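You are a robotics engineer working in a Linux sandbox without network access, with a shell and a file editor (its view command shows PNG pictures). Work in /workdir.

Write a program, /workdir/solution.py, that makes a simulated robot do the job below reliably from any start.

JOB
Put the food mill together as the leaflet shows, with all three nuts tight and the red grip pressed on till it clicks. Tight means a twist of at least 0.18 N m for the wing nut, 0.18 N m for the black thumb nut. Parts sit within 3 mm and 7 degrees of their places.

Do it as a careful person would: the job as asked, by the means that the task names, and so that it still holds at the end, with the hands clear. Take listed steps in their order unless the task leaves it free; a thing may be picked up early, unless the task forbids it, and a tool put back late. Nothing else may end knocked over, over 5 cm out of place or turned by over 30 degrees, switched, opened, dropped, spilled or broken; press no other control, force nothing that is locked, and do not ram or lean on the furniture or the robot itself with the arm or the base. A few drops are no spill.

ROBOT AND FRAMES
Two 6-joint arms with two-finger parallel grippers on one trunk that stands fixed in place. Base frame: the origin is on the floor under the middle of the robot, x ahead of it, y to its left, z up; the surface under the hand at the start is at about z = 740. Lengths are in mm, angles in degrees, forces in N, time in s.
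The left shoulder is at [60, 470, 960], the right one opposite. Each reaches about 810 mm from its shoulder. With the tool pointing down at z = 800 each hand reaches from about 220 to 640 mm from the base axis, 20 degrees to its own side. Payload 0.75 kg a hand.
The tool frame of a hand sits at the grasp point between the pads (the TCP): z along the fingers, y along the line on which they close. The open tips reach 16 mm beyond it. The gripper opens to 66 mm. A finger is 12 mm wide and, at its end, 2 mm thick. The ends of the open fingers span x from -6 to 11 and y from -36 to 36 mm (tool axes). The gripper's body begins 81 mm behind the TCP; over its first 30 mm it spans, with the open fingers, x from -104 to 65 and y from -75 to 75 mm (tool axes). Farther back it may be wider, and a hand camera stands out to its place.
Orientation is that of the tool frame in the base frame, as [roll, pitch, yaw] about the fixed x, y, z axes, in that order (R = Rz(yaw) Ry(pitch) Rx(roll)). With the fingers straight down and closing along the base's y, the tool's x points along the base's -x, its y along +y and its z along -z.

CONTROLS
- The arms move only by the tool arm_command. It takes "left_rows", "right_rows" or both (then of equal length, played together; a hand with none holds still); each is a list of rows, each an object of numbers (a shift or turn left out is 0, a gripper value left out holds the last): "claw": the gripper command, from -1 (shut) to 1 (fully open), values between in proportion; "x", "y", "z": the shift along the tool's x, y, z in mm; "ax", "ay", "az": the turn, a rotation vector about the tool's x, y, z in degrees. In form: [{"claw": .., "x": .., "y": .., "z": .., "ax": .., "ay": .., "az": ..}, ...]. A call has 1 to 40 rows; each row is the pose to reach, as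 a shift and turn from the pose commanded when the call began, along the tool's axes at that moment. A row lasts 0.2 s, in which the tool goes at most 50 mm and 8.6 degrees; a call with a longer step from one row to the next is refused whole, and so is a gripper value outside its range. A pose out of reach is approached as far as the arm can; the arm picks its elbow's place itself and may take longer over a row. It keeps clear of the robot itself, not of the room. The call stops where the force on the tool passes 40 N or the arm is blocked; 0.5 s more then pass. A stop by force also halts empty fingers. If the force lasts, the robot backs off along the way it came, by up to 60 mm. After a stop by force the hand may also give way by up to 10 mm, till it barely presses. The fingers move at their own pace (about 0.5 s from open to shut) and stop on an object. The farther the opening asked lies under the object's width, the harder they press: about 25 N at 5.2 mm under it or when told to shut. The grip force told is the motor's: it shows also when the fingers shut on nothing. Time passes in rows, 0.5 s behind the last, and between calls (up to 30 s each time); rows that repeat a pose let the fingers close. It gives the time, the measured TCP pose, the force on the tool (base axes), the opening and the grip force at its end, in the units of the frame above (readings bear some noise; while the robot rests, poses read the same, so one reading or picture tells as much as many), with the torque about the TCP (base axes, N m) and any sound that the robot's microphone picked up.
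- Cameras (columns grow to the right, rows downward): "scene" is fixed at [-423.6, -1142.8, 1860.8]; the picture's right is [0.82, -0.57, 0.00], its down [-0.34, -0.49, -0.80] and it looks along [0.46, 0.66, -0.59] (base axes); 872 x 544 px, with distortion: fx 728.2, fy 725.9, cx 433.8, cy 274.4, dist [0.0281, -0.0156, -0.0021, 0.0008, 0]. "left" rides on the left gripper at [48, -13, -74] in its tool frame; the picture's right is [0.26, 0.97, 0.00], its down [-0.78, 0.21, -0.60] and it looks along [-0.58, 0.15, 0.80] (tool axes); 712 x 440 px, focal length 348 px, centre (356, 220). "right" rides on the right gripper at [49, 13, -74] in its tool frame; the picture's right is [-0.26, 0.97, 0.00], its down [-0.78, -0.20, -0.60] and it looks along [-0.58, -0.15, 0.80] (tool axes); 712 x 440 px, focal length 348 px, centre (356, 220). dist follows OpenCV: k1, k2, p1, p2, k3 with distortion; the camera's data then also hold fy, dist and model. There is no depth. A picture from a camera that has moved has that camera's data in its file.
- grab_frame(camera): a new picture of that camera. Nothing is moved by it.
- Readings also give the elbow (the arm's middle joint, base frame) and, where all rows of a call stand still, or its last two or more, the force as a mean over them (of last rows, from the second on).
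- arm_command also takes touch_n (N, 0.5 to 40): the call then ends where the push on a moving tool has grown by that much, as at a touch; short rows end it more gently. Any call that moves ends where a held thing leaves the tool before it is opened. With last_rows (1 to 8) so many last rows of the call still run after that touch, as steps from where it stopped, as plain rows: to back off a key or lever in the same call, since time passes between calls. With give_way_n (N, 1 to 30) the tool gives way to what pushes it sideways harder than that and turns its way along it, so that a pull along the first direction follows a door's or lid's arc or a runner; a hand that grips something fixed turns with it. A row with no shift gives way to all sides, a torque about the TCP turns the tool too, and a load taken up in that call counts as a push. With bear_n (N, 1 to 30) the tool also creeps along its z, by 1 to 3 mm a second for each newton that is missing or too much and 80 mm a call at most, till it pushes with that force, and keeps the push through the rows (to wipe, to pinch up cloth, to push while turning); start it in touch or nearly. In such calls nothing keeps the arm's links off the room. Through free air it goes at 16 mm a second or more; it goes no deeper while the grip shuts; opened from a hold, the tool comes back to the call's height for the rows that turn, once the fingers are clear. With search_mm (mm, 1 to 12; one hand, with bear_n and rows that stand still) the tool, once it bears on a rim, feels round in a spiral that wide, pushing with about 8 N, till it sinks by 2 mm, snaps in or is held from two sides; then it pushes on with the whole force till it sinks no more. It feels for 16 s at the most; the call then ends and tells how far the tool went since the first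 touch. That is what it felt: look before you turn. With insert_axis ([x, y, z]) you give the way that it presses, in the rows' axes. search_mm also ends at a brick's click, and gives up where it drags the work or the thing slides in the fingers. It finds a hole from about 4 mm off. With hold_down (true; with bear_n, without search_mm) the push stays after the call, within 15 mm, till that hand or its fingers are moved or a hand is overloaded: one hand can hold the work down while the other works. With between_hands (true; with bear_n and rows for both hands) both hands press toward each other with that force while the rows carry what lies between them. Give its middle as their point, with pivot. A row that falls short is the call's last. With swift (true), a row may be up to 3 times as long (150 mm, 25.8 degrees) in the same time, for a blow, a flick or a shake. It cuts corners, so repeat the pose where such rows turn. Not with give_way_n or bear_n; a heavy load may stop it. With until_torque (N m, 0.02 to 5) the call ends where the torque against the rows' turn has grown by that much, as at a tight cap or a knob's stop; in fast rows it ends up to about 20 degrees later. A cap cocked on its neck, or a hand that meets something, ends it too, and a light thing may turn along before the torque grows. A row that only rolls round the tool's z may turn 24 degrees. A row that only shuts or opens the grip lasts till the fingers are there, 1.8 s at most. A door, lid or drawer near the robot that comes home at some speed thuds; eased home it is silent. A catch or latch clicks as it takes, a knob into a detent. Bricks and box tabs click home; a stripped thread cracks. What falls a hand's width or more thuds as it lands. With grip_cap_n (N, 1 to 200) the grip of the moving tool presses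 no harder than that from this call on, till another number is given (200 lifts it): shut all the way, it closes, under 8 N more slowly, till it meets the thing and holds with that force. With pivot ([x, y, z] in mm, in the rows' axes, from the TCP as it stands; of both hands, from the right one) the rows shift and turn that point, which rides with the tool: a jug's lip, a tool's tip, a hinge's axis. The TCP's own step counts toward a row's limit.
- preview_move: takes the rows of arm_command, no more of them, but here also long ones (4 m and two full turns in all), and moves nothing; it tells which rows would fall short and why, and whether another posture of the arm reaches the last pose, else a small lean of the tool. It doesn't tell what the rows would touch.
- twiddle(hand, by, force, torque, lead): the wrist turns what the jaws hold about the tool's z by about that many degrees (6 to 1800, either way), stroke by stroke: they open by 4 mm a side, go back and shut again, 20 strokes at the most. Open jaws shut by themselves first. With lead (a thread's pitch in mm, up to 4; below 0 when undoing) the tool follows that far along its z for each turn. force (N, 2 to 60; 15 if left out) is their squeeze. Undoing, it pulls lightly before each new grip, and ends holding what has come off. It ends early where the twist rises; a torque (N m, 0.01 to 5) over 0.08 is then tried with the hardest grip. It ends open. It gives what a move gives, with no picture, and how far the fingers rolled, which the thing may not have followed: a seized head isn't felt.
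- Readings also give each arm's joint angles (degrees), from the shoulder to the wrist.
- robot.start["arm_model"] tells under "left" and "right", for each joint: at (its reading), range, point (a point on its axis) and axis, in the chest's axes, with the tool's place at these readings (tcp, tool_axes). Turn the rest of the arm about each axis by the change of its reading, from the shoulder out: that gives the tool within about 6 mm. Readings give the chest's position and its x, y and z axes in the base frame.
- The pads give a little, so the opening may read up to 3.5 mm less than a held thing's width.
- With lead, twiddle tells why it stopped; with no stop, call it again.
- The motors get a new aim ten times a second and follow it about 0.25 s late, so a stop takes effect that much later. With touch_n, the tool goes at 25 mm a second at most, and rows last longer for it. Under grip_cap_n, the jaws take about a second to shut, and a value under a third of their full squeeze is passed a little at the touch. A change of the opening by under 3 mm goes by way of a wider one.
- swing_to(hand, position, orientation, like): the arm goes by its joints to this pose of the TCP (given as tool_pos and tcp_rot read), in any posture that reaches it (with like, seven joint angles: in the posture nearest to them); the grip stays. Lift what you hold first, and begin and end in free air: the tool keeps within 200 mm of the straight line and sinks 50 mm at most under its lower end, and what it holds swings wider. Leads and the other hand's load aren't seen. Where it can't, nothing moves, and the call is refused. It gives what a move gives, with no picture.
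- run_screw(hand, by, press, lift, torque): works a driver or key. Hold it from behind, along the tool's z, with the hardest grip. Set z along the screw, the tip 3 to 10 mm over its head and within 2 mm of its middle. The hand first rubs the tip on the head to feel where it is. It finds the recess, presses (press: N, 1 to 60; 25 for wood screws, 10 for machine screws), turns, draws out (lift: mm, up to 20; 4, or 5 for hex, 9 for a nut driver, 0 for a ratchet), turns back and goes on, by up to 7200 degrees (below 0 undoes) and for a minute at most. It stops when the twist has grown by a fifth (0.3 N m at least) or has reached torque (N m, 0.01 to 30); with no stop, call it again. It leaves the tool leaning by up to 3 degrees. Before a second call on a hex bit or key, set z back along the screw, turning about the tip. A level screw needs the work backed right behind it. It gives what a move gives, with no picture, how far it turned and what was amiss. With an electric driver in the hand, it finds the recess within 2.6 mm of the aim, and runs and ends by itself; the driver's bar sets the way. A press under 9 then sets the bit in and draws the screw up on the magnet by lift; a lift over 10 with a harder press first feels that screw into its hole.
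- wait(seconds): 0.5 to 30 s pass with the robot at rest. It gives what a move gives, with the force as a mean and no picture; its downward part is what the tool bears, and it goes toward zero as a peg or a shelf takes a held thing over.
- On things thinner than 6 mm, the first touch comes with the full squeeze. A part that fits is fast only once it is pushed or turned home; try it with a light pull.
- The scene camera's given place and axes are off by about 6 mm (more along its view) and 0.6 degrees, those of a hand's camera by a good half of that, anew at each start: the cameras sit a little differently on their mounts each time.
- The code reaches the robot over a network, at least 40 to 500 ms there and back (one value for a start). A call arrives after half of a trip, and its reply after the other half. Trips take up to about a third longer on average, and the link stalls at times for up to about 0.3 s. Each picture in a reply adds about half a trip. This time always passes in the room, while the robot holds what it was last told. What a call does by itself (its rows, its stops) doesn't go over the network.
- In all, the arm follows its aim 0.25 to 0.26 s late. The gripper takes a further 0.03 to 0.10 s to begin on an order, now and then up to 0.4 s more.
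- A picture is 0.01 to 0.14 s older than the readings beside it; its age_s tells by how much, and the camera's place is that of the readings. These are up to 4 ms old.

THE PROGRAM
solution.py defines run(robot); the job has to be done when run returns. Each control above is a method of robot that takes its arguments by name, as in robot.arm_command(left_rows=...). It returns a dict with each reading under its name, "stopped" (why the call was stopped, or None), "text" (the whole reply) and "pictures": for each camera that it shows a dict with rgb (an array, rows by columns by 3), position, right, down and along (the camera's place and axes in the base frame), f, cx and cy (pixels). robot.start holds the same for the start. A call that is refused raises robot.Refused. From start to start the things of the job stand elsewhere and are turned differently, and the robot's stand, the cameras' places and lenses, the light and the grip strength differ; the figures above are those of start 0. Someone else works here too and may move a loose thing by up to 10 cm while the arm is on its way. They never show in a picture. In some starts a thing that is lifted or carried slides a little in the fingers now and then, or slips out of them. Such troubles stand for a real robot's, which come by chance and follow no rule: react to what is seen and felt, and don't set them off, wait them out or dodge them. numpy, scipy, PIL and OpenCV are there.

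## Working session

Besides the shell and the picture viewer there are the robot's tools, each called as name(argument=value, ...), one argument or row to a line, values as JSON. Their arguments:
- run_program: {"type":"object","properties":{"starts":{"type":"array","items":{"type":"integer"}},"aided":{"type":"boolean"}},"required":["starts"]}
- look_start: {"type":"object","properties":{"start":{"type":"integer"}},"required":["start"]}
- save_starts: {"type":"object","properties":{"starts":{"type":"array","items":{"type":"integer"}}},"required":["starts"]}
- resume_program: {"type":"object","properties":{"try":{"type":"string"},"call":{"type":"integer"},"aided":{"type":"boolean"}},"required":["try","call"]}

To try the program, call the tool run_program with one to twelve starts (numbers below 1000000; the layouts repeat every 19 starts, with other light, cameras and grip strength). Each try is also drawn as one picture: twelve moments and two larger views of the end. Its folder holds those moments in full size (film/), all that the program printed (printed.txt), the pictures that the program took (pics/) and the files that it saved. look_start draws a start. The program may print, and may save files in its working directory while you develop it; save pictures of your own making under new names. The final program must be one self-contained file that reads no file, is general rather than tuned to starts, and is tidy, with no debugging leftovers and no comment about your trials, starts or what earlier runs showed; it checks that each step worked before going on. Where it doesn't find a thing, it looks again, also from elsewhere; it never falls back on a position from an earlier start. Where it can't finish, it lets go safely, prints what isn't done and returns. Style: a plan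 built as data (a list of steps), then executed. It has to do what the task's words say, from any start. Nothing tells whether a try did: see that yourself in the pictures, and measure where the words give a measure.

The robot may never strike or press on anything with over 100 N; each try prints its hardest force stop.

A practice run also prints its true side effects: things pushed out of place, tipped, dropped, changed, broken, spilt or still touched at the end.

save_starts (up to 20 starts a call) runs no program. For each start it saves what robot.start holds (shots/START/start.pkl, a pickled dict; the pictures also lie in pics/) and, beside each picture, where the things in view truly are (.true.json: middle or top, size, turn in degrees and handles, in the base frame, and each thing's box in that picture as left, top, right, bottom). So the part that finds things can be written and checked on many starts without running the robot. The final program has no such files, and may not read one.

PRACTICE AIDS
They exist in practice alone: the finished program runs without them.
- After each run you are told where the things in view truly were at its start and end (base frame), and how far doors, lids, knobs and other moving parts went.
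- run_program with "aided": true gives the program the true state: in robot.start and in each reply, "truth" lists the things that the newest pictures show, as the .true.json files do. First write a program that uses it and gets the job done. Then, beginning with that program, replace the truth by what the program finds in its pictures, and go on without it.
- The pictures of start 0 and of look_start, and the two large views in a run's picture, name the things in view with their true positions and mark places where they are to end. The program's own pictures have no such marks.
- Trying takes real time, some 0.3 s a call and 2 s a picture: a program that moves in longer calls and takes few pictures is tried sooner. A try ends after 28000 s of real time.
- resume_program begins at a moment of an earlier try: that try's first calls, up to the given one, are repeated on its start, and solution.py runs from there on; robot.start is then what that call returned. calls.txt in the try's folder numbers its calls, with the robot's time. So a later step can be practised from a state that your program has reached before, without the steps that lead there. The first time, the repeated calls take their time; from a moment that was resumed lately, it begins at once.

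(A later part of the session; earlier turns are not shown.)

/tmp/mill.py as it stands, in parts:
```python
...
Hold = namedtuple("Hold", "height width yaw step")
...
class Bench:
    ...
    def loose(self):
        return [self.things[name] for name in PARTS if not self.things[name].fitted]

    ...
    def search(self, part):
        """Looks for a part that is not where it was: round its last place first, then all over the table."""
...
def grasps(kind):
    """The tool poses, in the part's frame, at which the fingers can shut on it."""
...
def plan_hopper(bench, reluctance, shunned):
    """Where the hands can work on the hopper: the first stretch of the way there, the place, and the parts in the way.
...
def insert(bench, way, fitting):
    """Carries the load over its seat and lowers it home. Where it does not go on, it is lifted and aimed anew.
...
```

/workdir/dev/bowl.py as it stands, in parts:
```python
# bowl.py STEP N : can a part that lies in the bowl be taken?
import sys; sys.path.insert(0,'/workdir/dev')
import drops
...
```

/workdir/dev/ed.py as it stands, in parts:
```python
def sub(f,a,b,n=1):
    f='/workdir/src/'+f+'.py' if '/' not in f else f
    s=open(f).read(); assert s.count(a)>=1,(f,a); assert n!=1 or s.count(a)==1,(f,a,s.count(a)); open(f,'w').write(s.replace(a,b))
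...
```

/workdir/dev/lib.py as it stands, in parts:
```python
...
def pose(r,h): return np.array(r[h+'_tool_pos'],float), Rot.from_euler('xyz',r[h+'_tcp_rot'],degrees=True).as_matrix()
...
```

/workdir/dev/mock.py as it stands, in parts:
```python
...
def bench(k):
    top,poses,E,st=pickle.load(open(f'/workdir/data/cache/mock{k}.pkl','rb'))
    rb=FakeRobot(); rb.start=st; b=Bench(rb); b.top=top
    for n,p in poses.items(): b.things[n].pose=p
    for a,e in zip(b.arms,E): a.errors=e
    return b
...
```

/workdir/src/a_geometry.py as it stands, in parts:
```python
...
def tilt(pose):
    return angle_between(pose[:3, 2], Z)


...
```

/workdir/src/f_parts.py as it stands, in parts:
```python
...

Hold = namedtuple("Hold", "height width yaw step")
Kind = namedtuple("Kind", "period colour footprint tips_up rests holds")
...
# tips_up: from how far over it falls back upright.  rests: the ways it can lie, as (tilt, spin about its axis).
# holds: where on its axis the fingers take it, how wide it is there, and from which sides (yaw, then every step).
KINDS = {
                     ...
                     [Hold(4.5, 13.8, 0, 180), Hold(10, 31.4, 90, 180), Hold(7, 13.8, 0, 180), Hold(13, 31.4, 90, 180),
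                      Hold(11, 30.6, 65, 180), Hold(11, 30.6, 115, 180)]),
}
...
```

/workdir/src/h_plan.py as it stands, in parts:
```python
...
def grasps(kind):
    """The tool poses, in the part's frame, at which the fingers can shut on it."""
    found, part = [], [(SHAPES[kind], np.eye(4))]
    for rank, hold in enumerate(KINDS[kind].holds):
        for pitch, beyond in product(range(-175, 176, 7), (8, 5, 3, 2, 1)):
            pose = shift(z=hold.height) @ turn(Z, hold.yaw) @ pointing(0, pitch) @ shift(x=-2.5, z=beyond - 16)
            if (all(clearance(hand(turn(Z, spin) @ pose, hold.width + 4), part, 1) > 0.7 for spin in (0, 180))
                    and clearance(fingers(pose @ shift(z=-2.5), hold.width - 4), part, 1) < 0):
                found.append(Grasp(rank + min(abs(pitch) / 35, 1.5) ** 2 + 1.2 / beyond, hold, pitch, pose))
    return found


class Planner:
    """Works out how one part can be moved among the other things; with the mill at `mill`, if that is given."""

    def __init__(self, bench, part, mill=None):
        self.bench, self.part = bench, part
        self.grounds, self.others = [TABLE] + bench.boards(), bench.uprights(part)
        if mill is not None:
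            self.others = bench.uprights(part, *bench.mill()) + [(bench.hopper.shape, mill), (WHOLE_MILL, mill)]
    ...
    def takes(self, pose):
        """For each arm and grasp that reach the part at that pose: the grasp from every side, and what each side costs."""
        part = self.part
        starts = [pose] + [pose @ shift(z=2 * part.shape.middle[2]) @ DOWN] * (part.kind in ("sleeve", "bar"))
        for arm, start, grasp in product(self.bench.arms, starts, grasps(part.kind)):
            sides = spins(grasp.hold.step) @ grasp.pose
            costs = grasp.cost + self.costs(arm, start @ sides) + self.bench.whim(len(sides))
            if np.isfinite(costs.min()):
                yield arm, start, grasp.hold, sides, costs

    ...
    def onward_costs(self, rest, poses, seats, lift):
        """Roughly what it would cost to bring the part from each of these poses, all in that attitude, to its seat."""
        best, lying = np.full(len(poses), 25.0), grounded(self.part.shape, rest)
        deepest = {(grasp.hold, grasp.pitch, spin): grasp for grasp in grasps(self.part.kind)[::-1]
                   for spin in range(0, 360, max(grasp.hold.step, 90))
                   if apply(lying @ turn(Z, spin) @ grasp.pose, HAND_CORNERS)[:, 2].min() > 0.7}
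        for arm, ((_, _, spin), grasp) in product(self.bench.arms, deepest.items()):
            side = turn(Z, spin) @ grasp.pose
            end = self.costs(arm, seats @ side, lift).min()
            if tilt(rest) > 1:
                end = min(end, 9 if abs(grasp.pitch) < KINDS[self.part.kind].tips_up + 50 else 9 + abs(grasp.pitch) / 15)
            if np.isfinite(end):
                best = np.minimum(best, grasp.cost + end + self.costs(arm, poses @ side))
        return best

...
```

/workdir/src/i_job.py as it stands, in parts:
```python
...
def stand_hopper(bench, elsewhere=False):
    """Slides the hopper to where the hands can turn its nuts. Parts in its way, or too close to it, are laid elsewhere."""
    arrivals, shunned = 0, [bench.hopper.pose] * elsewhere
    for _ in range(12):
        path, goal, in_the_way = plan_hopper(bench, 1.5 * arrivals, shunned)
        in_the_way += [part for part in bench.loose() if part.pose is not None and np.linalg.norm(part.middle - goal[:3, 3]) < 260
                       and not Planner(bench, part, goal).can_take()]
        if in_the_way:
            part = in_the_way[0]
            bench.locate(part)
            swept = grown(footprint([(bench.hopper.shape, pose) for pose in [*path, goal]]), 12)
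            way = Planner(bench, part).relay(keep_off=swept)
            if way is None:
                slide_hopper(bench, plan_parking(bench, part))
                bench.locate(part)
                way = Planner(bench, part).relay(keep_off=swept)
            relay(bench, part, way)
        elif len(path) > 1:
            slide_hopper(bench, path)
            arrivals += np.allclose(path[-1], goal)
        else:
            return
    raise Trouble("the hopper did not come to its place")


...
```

```bash
cd /workdir && export OMP_NUM_THREADS=1 OPENBLAS_NUM_THREADS=1 && python - <<'E'
import sys; sys.path.insert(0,'/workdir/dev')
from ed import *
sub('f_parts','''Hold = namedtuple("Hold", "height width yaw step")''','''Hold = namedtuple("Hold", "height width yaw step tilts", defaults=[(0, 180)])''')
sub('f_parts','''# holds: where on its axis the fingers take it, how wide it is there, and from which sides (yaw, then every step).''','''# holds: where on its axis the fingers take it, how wide it is there, from which sides (yaw, then every step),
# and between which tilts it has to lie for that.''')
sub('f_parts','''Hold(11, 30.6, 65, 180), Hold(11, 30.6, 115, 180)]),''','''Hold(11, 30.6, 65, 180, (70, 110)), Hold(11, 30.6, 115, 180, (70, 110))]),''')
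sub('h_plan','''    return found


class Planner:''','''    return found


def grasps_at(kind, pose):
    """Those of the grasps that suit a part which lies in that pose."""
    slant = tilt(pose)
    return [grasp for grasp in grasps(kind) if grasp.hold.tilts[0] <= slant <= grasp.hold.tilts[1]]


class Planner:''')
sub('h_plan','product(self.bench.arms, starts, grasps(part.kind))','product(self.bench.arms, starts, grasps_at(part.kind, pose))')
sub('h_plan','for grasp in grasps(self.part.kind)[::-1]','for grasp in grasps_at(self.part.kind, rest)[::-1]')
E
grep -n "def tilt" -A3 src/a_geometry.py; cat dev/ends.py; python dev/ends.py '03[68]*' | cut -c1-200; cat src/b_shapes.py | sed -n 95,219p
```

```text
101:def tilt(pose):
102-    return angle_between(pose[:3, 2], Z)
103-
104-
# ends.py 'RUNGLOB' : true offsets from the hopper's axis at the starts of steps 10, 11 and at the end (along, across the crank)
import glob,pickle,sys,os,numpy as np
for r in sorted(glob.glob(f'/workdir/runs/{sys.argv[1]}')):
    if not os.path.exists(r+'/state12.pkl') or not os.path.exists(r+'/state11.pkl'): continue
    ns=sorted(int(f[:4]) for f in os.listdir(r+'/ov') if f.endswith('pkl')); out=[]
    for k in (10,11,12):
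        n0=pickle.load(open(f'{r}/state{k}.pkl','rb'))['n']; T={}
        for n in [n for n in ns if n<=n0][-2:]:
            for t in pickle.load(open(f'{r}/ov/{n:04d}.pkl','rb'))['truth']: T[t['name'].split()[-1] if 'thumb' not in t['name'] else 'thumb']=t
        try:
            h=T['hopper']; a=np.radians(h['yaw']+90); ax=np.array(h['centre'][:2])-38.7*np.array([np.cos(a),np.sin(a)])
            c=np.radians(T['crank']['yaw']); R=np.array([[np.cos(c),np.sin(c)],[-np.sin(c),np.cos(c)]])
            def o(n):
                if n not in T: return '-'
                d=R@(np.array(T[n]['centre'][:2])-ax); return f"{d[0]:.1f},{d[1]:.1f}"
            out.append(f"d {o('disc')} p t{T['paddle']['tilt']} c t{T['crank']['tilt']} z{T['crank']['foot_top_z'][1]:.0f}"+(f" th {o('thumb')}" if k>10 else '')+(f" g {o('grip')} z{T['grip']['foot_top_z'][0]:.0f}" if k>11 else ''))
        except KeyError as e: out.append(f'no {e}')
    print(r[-3:],' | '.join(out))
115 d 1.6,-0.7 p t0 c t3 z889 | d -0.7,0.4 p t0 c t0 z888 th -1.7,-0.6 | d -0.7,0.4 p t0 c t0 z888 th 0.3,0.3 g 68.4,1.2 z872
121 d -0.8,-0.9 p t0 c t3 z889 | d -0.4,-0.0 p t0 c t0 z888 th -0.4,-0.0 | d -1.0,0.4 p t1 c t1 z888 th 1.2,-0.1 g 69.2,0.4 z870
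133 d -0.0,0.7 p t0 c t3 z889 | d 0.6,0.2 p t0 c t0 z888 th 0.6,0.2 | d 1.5,-0.3 p t0 c t0 z888 th 1.5,-0.3 g 69.5,-1.1 z872
134 d 0.6,0.4 p t0 c t3 z889 | d -1.6,1.1 p t0 c t0 z888 th -0.6,2.0 | d 0.4,2.0 p t0 c t0 z888 th 1.4,2.0 g 69.5,1.6 z872
135 d 0.7,0.8 p t0 c t3 z889 | d -1.5,0.1 p t0 c t0 z888 th -1.5,0.1 | d -0.7,-0.4 p t1 c t1 z888 th 0.7,-0.1 g 69.0,-0.3 z871
137 d 0.2,-0.7 p t0 c t3 z889 | d -1.4,-0.9 p t0 c t0 z888 th -1.4,-0.9 | d -1.4,-0.9 p t1 c t1 z888 th 0.7,-0.3 g 68.7,0.2 z871
139 d 1.0,0.8 p t0 c t3 z889 | d -0.9,-0.8 p t0 c t0 z888 th -0.9,-0.8 | d -0.1,0.4 p t1 c t1 z888 th 1.1,-0.5 g 69.7,0.1 z871
141 d -0.7,-0.8 p t0 c t3 z889 | d -1.9,0.7 p t0 c t0 z888 th -1.1,0.1 | d -1.1,0.1 p t0 c t0 z888 th -0.5,0.9 g 67.4,-0.3 z872
143 d 0.5,-0.6 p t0 c t3 z889 | d -0.3,-0.9 p t0 c t0 z888 th -0.3,-0.9 | d 0.8,0.0 p t0 c t0 z888 th 1.8,-0.0 g 68.9,0.4 z872
146 d -1.1,-0.1 p t1 c t4 z889 | d -1.1,0.1 p t0 c t0 z888 th -0.2,-0.4 | d -1.9,0.6 p t2 c t2 z889 th 2.5,0.2 g 69.9,0.5 z869
150 d -1.4,-0.2 p t0 c t3 z889 | d -0.8,0.0 p t0 c t0 z888 th 0.6,0.2 | d -0.8,-0.0 p t1 c t1 z888 th -0.2,0.8 g 68.6,1.5 z872
164 d -0.8,1.2 p t0 c t3 z889 | d -1.0,-0.9 p t2 c t2 z889 th 1.1,-0.3 | d -1.7,-0.2 p t2 c t2 z889 th 2.6,-0.3 g 70.5,-0.0 z869
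165 d -0.1,-0.6 p t0 c t3 z889 | d -1.4,0.2 p t0 c t0 z888 th -1.4,0.2 | d -1.1,-1.2 p t0 c t0 z888 th -0.2,-1.7 g 67.2,-1.4 z872
166 d 0.9,0.6 p t0 c t3 z889 | d 0.7,1.0 p t0 c t0 z888 th 1.5,0.5 | d 1.9,-0.9 p t0 c t0 z888 th 1.0,-0.4 g 69.3,-0.6 z872
168 d -1.7,-1.1 p t0 c t3 z889 | d -1.6,-0.0 p t0 c t0 z888 th -1.8,1.0 | d 0.2,1.3 p t0 c t0 z888 th 0.2,1.3 g 68.2,1.2 z872
169 d -0.5,0.2 p t0 c t3 z889 | d -1.9,-1.4 p t0 c t0 z888 th -0.4,-1.3 | d 0.9,0.1 p t0 c t0 z888 th 1.7,-0.6 g 69.5,0.4 z872
170 d 0.5,-0.5 p t0 c t3 z889 | d -0.6,-0.2 p t0 c t0 z888 th 0.0,0.6 | d -1.4,0.5 p t0 c t0 z888 th -0.6,-0.1 g 67.2,0.8 z872
171 d 0.7,-1.1 p t0 c t3 z889 | d -1.3,0.4 p t0 c t0 z888 th -0.5,-0.1 | d -0.5,-0.1 p t0 c t0 z888 th -0.3,-1.5 g 68.1,-0.5 z872
172 d 1.6,1.4 p t0 c t3 z889 | d -1.0,1.5 p t0 c t0 z888 th -1.0,1.5 | d -0.7,0.1 p t1 c t1 z888 th 0.7,0.3 g 68.7,0.4 z871
173 d -1.9,-0.7 p t0 c t3 z889 | d 0.2,-0.9 p t0 c t0 z888 th 0.2,-0.9 | d -0.4,-1.8 p t1 c t1 z888 th 1.0,-1.5 g 68.7,-1.3 z871
174 d 0.4,-0.5 p t0 c t3 z889 | d 0.1,1.2 p t0 c t0 z888 th 0.1,1.2 | d 0.4,-1.6 p t0 c t0 z888 th 0.4,-1.6 g 68.7,-1.6 z872
175 d -0.9,-1.2 p t0 c t3 z889 | d -1.4,0.5 p t0 c t0 z888 th -1.4,0.5 | d -0.7,-0.2 p t1 c t1 z888 th -0.7,-0.2 g 67.9,-0.3 z871
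        return shown[~self.hides(self.points[shown], eye, -0.25)]

    def gap(self, points, most):
        """How near the points come to the shape; `most` if they stay farther off."""
        points = points[(abs(points - self.middle) < self.half + max(most, 0)).all(1)]
        if not len(points):
            return most
        passing = cdist(self.middles, points) < self.radii[:, None] + max(most, 0)
        for number in np.flatnonzero(passing.any(1)):
            planes = self.solids[number].planes
            most = min(most, (planes[:, :3] @ points[passing[number]].T + planes[:, 3:]).max(0).min())
        return most


LEDGE_Z, RIM_Z, STUD_Y, STUD_TOP = 44.0, 112.0, 106.0, 132.0
BOARD_TOP, CRANK_ARM = 9.0, 68.0
PEG_PLACE = shift(30.4, 75.4, BOARD_TOP)


def hopper_shape(with_rings=True):
    """Its origin is on the table under its axis; x runs along the handle."""
    solids, masses = [block(117, 173.5, -10.3, 10.3, 99, 110)], [block(95, 117, -7, 7, 102, 107)]
    for s in (-1, 1):
        solids += [block(-12.6, 12.6, s * 97.5, s * 118, 108.8, RIM_Z),
                   lathe((2.8, RIM_Z), (2.8, STUD_TOP - 0.8), (2.1, STUD_TOP), count=16, at=(0, s * STUD_Y))]
    for way in np.array([(1, 1), (1, -1), (-1, 1), (-1, -1)]):
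        solids.append(lathe((6.7, 0), (6.7, 8.7), count=16, at=85 * way))
        masses += [rod((*way * 85, 9), (*way * 80, 58), 3), rod((*way * 80, 58), (*way * 58, 86), 3)]
    wall = ((94, RIM_Z - 0.5), (97.5, RIM_Z - 0.5), (52.3, 48), (55, 42))
    masses += [np.array([(r * np.cos(a), r * np.sin(a), z) for a in np.radians([k, k + 15]) for r, z in wall])
               for k in range(0, 360, 15)]
    lines = [ring(98, RIM_Z, 128), ring(93.3, RIM_Z, 128), ring(51.3, LEDGE_Z, 64), ring(44.8, LEDGE_Z, 64)]
    return Shape(solids, [closed(line) for line in lines if with_rings], masses, spacing=2.5)


def paddle_shape():
    rim = np.c_[arc(0, 0, 46.2, 0, 302, 49), np.linspace(1, 20.5, 49)]
    inner = rim * (0.27, 0.27, 1)
    blade = [np.vstack([np.maximum(piece[k:k + 5] - drop * Z, (-50, -50, 0)) for piece in (rim, inner) for drop in (0.7, 2.2)])
             for k in range(0, 48, 4)]
    return Shape([lathe((12, 0), (12, 22.3)), lathe((5.8, 22.3), (5.8, 77)), block(-3.9, 3.9, -3.9, 3.9, 77, 90),
                  lathe((2.8, 90), (2.8, 101.2), (2, 102), count=16)], [np.vstack([inner[0], rim, inner[-1]])], blade)


def wing_nut_shape():
    wing = ((7.4, 0.8), (14.9, 7.2), (16, 9.6), (15.2, 16.3), (9.2, 16.8), (5.1, 8.8))
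    wings = [np.array([(s * x, y, z) for x, z in wing for y in (-1.85, 1.85)]) for s in (-1, 1)]
    return Shape([lathe((6.8, 0), (7, 8.3))] + wings, [closed(ring(3.3, 8.3, 16))], holes=[closed(ring(3.3, 0, 16))], spacing=1)


def leaflet_shape():
    """Its origin is the middle of its lower edge; it leans back along x."""
    sheet = apply(turn(Y, 26), block(0, 2, -210, 210, 0, 295))
    return Shape([sheet], masses=[np.vstack([sheet * (1, 0.7, 0.95) + (2, 0, 0), block(8, 193, -147, 147, 0, 2)])], spacing=8)


def finger_shape(side):
    """One finger of a shut hand, in the tool frame."""
    def section(z, x0, x1, y0, y1):
        return [(x, side * y, z) for x in (x0, x1) for y in (y0, y1)]

    tip, middle = section(16, -2.5, 7.6, 0.4, 1.4), section(-16, -13.5, 14, 2.2, 14.8)
    knee, root = section(-36, -20.4, 18, 3.2, 23), section(-62, -27, 27, 3, 27)
    return Shape([np.array(tip + middle)], masses=[np.array(middle + knee), np.array(knee + root + section(-48, -27, 27, 3, 27))],
                 creases=False)


SHAPES = {
    "board": Shape([prism(arc(91.5, 141.5, 13.5, 0, 90, 5) + arc(-91.5, 141.5, 13.5, 90, 180, 5)
                          + arc(-91.5, -141.5, 13.5, 180, 270, 5) + arc(91.5, -141.5, 13.5, 270, 360, 5), 0, BOARD_TOP)],
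                   spacing=5),
    "peg": Shape([lathe((6.5, 0), (6.5, 17))]),
    "leaflet": leaflet_shape(),
    "hopper": hopper_shape(),
    "disc": Shape([lathe((50.1, 0), (50.1, 3.2), count=64), lathe((6.9, 3.2), (6.9, 18.2), (5.9, 19.2))]),
    "paddle": paddle_shape(),
    "sleeve": Shape([lathe((10.8, 0), (10.8, 42), count=32)], [closed(ring(6.5, 42))], holes=[closed(ring(6.5, 0))]),
    "bar": Shape([block(-118.2, 118.2, -11.1, 11.1, 0, 7.8)],
                 [closed(ring(6.5, 7.8))] + [closed(ring(3.5, 7.8, 16, (x, 0))) for x in (-STUD_Y, STUD_Y)]),
    "wing nut": wing_nut_shape(),
    "crank": Shape([block(-9.9, 9.9, -9.9, 9.9, 0, 14.2), prism([(9.9, 7.8), (9.9, -7.8)] + arc(69, 0, 7.8, -90, 90, 9), 0, 8.3),
                    lathe((3.85, 8.3), (3.85, 23.4), (2.9, 24.4), count=16, at=(CRANK_ARM, 0))],
                   [closed(block(-4.35, 4.35, -4.35, 4.35, 0, 14.2)[4:])]),
    "thumb nut": Shape([lathe((12.6, 0), (12.6, 12.4), (12.2, 14.4), (8, 16.7), (3, 17.3), count=32)],
                       holes=[closed(ring(3.3, 0, 16))]),
    "grip": Shape([lathe((9.5, 0), (9.5, 16.8)), lathe((9.5, 16.8), (13.3, 23.6), (13.6, 31), (8.9, 38.2), count=32)]),
}
FITTINGS = hopper_shape(with_rings=False)
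BAR_HOLE = Shape([], [closed(ring(6.5, 7.8))], [SHAPES["bar"].corners], [closed(ring(6.5, 0))])
WHOLE_MILL = Shape(masses=[lathe((102, 0), (102, RIM_Z + 2)), block(-18, 18, -124, 124, RIM_Z, 139), lathe((13, RIM_Z), (13, 156))],
                   spacing=5)
FINGERS = {side: finger_shape(side) for side in (-1, 1)}
PALM = Shape(masses=[block(-30, 30, -80, 80, -125, -77), block(-32, 32, -44, 44, -230, -125),
                     block(-109, -27, -30, 30, -165, -77), block(27, 70, -30, 30, -114, -58)], spacing=5)
HAND_CORNERS = np.vstack([PALM.corners, FINGERS[1].corners[:8]])
PALM_POINTS = np.array([(x, y, -77) for x, y in [*product((-28, 0, 28), (-78, -52, -26, 0, 26, 52, 78)),
                                                 *product((-107, -80, -54), (-28, 0, 28))]]
                       + [(x, y, -58) for x, y in product((29, 48, 68), (-28, 0, 28))], float)
TURNING_HAND = Shape(masses=[lathe((25, 16), (58, -62)), lathe((76, -58), (76, -77)), lathe((113, -77), (113, -200))], spacing=5)
STAND_X, STAND_Z = 186.0, 846.0
TABLE = Shape(masses=[block(100, 950, -800, 800, TABLE_Z - 50, TABLE_Z)], spacing=500), np.eye(4)
ROOM = Shape(masses=[block(-300, STAND_X, -800, 800, 600, STAND_Z),
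                     block(-40, 165, 370, 570, 800, 1010), block(-40, 165, -570, -370, 800, 1010),
                     block(100, 950, 660, 800, 600, 1500), block(900, 950, -800, 800, 600, 1500)], spacing=500), np.eye(4)


def fingers(tool, opening):
    return [(FINGERS[side], tool @ shift(y=side * opening / 2)) for side in (-1, 1)]


def hand(tool, opening):
    return fingers(tool, opening) + [(PALM, tool)]


def clearance(movers, fixed, most):
    """The least gap between two lists of (shape, pose), if that is under `most`."""
    apart = cdist(*([apply(pose, shape.middle) for shape, pose in group] for group in (movers, fixed)))
    apart -= np.add.outer(*([shape.radius for shape, _ in group] for group in (movers, fixed)))
    for first, second in np.argwhere(apart < most):
        (shape, pose), (other, place) = movers[first], fixed[second]
        between = inverse(place) @ pose
        most = shape.gap(apply(inverse(between), other.cloud), other.gap(apply(between, shape.cloud), most))
    return most
```

```bash
cd /workdir && export OMP_NUM_THREADS=1 OPENBLAS_NUM_THREADS=1 && python - <<'E'
import sys; sys.path.insert(0,'/workdir/dev')
from ed import *
sub('i_job','''    for _ in range(12):
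        path, goal, in_the_way = plan_hopper(bench, 1.5 * arrivals, shunned)
''','''    for _ in range(12):
        for part in bench.loose():
            if part.pose is None and part.last_seen is not None and not elsewhere:
                bench.search(part)
        path, goal, in_the_way = plan_hopper(bench, 1.5 * arrivals, shunned)
''')
E
cat src/a_geometry.py; sed -n 1,95p src/b_shapes.py
```

```text
"""Puts the food mill together.

The parts are found by fitting their outlines to the pictures of the two hand cameras. The same
fits calibrate the arms, whose readings are some degrees off. PLAN, at the end, lists the steps.
"""
import re
from collections import namedtuple
from dataclasses import dataclass
from functools import cache, cached_property
from itertools import product

import cv2
import numpy as np
from scipy.linalg import block_diag
from scipy.ndimage import gaussian_filter
from scipy.optimize import least_squares
from scipy.spatial import ConvexHull
from scipy.spatial.distance import cdist
from scipy.spatial.transform import Rotation

TABLE_Z = 740.0
SIDES = {"left": 1, "right": -1}
X, Y, Z = np.eye(3)


class Trouble(Exception):
    """A step, or one attempt at it, did not work."""


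class Slipped(Trouble):
    """What a hand held has left it."""


# ---------------------------------------------------------------- poses (4 x 4 matrices; mm)

def unit(v):
    return v / np.maximum(np.linalg.norm(v, axis=-1, keepdims=True), 1e-12)


def rotation(vector):
    return cv2.Rodrigues(np.asarray(vector, float))[0]


def rotation_vector(matrix):
    return Rotation.from_matrix(matrix[:3, :3]).as_rotvec()


def frame(place=(0, 0, 0), axes=None):
    pose = np.eye(4)
    pose[:3, 3] = place
    if axes is not None:
        pose[:3, :3] = axes
    return pose


def shift(x=0.0, y=0.0, z=0.0):
    return frame((x, y, z))


def turn(axis, degrees):
    return frame(axes=rotation(axis * np.radians(degrees)))


def inverse(pose):
    return np.linalg.inv(pose)


def apply(pose, points):
    return np.asarray(points, float) @ pose[:3, :3].T + pose[:3, 3]


def carried(poses, points):
    """The points, placed by each of a stack of poses."""
    return points @ poses[..., :3, :3].swapaxes(-1, -2) + poses[..., None, :3, 3]


def nudged(pose, step):
    """The pose shifted by step[:3] and turned about its own origin by step[3:] (outer axes)."""
    return frame(pose[:3, 3] + step[:3], rotation(step[3:]) @ pose[:3, :3])


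def difference(pose, start):
    return np.r_[pose[:3, 3] - start[:3, 3], rotation_vector(pose[:3, :3] @ start[:3, :3].T)]


def lever(arm):
    """Carries a small shift and turn over to a point that lies `arm` farther on."""
    matrix = np.eye(6)
    matrix[:3, 3:] = np.cross(arm, np.eye(3))
    return matrix


def spread(mm, degrees):
    return np.r_[np.broadcast_to(mm, 3), np.radians(np.broadcast_to(degrees, 3))]


def angle_between(a, b):
    return np.degrees(np.arccos(np.clip(unit(a) @ unit(b), -1, 1)))


def tilt(pose):
    return angle_between(pose[:3, 2], Z)


def heading(vector):
    return np.degrees(np.arctan2(vector[1], vector[0]))


def wrapped(degrees, period=360):
    return (degrees + period / 2) % period - period / 2


@cache
def spins(step):
    return np.array([turn(Z, yaw) for yaw in range(0, 360, step)])


DOWN = turn(Y, 180)


def pointing(yaw, pitch=0.0):
    """Tool axes: fingers down, then leaning by pitch towards yaw, with the camera behind them."""
    return turn(Z, yaw) @ turn(Y, -pitch) @ DOWN


# ---------------------------------------------------------------- the arms' kinematics

ELBOW_OFFSET, UPPER_ARM, FOREARM, HAND = 59.55, 300.0, 300.0, 199.8
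JOINT_RANGE = np.radians([[-170, -100, 35, -168, 13, -172], [170, 67, 170, 168, 122, 172]])
EASY_RANGE = np.radians([[-150, -85, 52, -130, 30, -150], [150, 55, 150, 130, 110, 150]])


def shoulder(side):
    return np.array([60.0, 470.0 * side, 960.0])


def forward(side, q):
    """The tool's pose, and a point on and the axis of each joint."""
    links = ((0, 0, 0), (0, 0, 0), (ELBOW_OFFSET, 0, UPPER_ARM), (0, 0, 0), (0, 0, FOREARM), (0, 0, 0))
    place, axes, points, directions = shoulder(side), np.eye(3), [], []
    for link, axis, angle in zip(links, (-side * Z, Y, Y, -side * Z, Y, -side * Z), q):
        place = place + axes @ link
        points.append(place)
        directions.append(axes @ axis)
        axes = axes @ rotation(axis * angle)
    return frame(place + HAND * axes[:, 2], axes), np.array(points), np.array(directions)


def backward(side, tool):
    """Joint angles (elbow up) for a pose of the tool, or for a stack of poses; the nearest if out of reach."""
    x, y, z = np.moveaxis(tool[..., :3, 3] - HAND * tool[..., :3, 2] - shoulder(side), -1, 0)
    upper, crook = np.hypot(ELBOW_OFFSET, UPPER_ARM), np.arctan2(ELBOW_OFFSET, UPPER_ARM)
    bend = np.arccos(np.clip((x * x + y * y + z * z - upper ** 2 - FOREARM ** 2) / (2 * upper * FOREARM), -1, 1))
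    swing = np.arctan2(y, x)
    slope = np.arctan2(np.hypot(x, y), z) - np.arctan2(FOREARM * np.sin(bend), upper + FOREARM * np.cos(bend)) + bend
    x, y, z = np.moveaxis(tool[..., :3, :3], (-2, -1), (0, 1))
    out, across = x * np.cos(swing) + y * np.sin(swing), y * np.cos(swing) - x * np.sin(swing)
    under, along = out * np.cos(slope) - z * np.sin(slope), out * np.sin(slope) + z * np.cos(slope)
    return np.stack([-side * swing, slope - bend - crook, bend + crook, -side * np.arctan2(across[2], under[2]),
                     np.arccos(np.clip(along[2], -1, 1)), -side * np.arctan2(along[1], -along[0])], -1)


def jacobian(place, points, directions):
    return np.vstack([np.cross(directions, place - points).T, directions.T])


def weight_torques(tool, points, directions):
    """Roughly what the arm's own weight asks of each joint (N m)."""
    masses = ((2, 0.8, (points[1] + points[2]) / 2), (3, 0.8, (points[2] + points[4]) / 2),
              (6, 1.0, points[4] + 80 * tool[:3, 2]))
    return sum((np.arange(6) < upto) * -9.81e-3 * kg * jacobian(at, points, directions)[2] for upto, kg, at in masses)


# ---------------------------------------------------------------- shapes

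def ring(radius, z, count=32, at=(0, 0)):
    angles = (np.arange(count) + 0.5) * 2 * np.pi / count
    radius *= 1 + np.pi ** 2 / (3 * count ** 2)
    return np.c_[at[0] + radius * np.cos(angles), at[1] + radius * np.sin(angles), np.full(count, float(z))]


def lathe(*profile, count=24, at=(0, 0)):
    return np.vstack([ring(radius, z, count, at) for radius, z in profile])


def prism(corners, low, high):
    return np.array([(x, y, z) for z in (low, high) for x, y in corners], float)


def block(x0, x1, y0, y1, z0, z1):
    return prism([(x0, y0), (x1, y0), (x1, y1), (x0, y1)], z0, z1)


def arc(x, y, radius, start, end, count):
    return [(x + radius * np.cos(a), y + radius * np.sin(a)) for a in np.radians(np.linspace(start, end, count))]


def rod(start, end, radius):
    start, end = np.array(start, float), np.array(end, float)
    across = np.linalg.svd([end - start])[2][1:]
    rim = ring(radius, 0, 8)[:, :2] @ across
    return np.vstack([start + rim, end + rim])


def closed(points):
    return np.vstack([points, points[:1]])


Solid = namedtuple("Solid", "corners planes")


class Shape:
    """Convex solids, with points along their edges and along lines on their upper faces.

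    `holes` are lines on the underside. `masses` hide and collide like the solids but have no edges
    worth fitting. Without `creases` only the contour of the solids counts.
    """

    def __init__(self, solids=(), lines=(), masses=(), holes=(), spacing=1.5, creases=True):
        self.solids, edges = [], []
        for number, corners in enumerate([*solids, *masses]):
            hull = ConvexHull(corners)
            planes = hull.equations
            distinct = np.unique(planes.round(4) + 0.0, axis=0, return_index=True)[1]
            self.solids.append(Solid(corners, planes[distinct]))
            for face, neighbours in enumerate(hull.neighbors):
                for corner, other in enumerate(neighbours):
                    if other > face and planes[face, :3] @ planes[other, :3] < 0.9999:
                        ends = corners[np.delete(hull.simplices[face], corner)]
                        edges.append([*ends.ravel(), *planes[face, :3], *planes[other, :3], number < len(solids)])
        edges += [[*a, *b, *face, *face, 2] for face, group in ((Z, lines), (-Z, holes))
                  for line in group for a, b in zip(line[:-1], line[1:])]
        edges = np.array(edges, float)
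        counts = np.ceil(np.linalg.norm(edges[:, 3:6] - edges[:, :3], axis=1) / spacing).astype(int)
        rows = np.repeat(edges, counts, axis=0)
        steps = (rows[:, 3:6] - rows[:, :3]) / np.repeat(counts, counts)[:, None]
        points = rows[:, :3] + steps * (np.concatenate([np.arange(n) for n in counts]) + 0.5)[:, None]
        self.cloud = points[np.unique(np.round(points / (2 * spacing)), axis=0, return_index=True)[1]]
        self.corners = np.vstack([solid.corners for solid in self.solids])
        self.middles = np.array([solid.corners.mean(0) for solid in self.solids])
        self.radii = np.array([cdist([middle], solid.corners).max() for middle, solid in zip(self.middles, self.solids)])
        self.half = np.ptp(self.corners, axis=0) / 2
        self.middle = self.corners.min(0) + self.half
        self.radius = cdist([self.middle], self.corners).max()
        drawn = rows[:, 12] > 0
        self.points, self.steps, self.faces = points[drawn], steps[drawn], (rows[drawn, 6:9], rows[drawn, 9:12])
        self.sharp = creases & ((self.faces[0] * self.faces[1]).sum(1) < 0.8) | (rows[drawn, 12] == 2)

    def hides(self, points, eye, margin):
        """Which of the points the shape, grown by margin, hides from the eye."""
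        rays, offsets = points - eye, self.middles - eye
        lengths, towards = (rays * rays).sum(1), offsets @ rays.T
        along = np.clip(towards / lengths, 0, 1)
        passing = ((offsets * offsets).sum(1)[:, None] + along * (along * lengths - 2 * towards)
                   < (self.radii[:, None] + max(margin, 0)) ** 2)
        covered = np.zeros(len(points), bool)
        for number in np.flatnonzero(passing.any(1)):
            planes, near = self.solids[number].planes, passing[number]
            slope = planes[:, :3] @ rays[near].T + 1e-9
            cut = (margin - planes[:, :3] @ eye - planes[:, 3])[:, None] / slope
            covered[near] |= np.where(slope < 0, cut, 0).max(0) < np.where(slope > 0, cut, 1).min(0).clip(None, 1)
        return covered

    def visible(self, eye):
        """The edge points that show from the eye."""
        front, back = (((eye - self.points) * face).sum(1) > 0 for face in self.faces)
        shown = np.flatnonzero((front != back) | (front & self.sharp))
        return shown[~self.hides(self.points[shown], eye, -0.25)]
```

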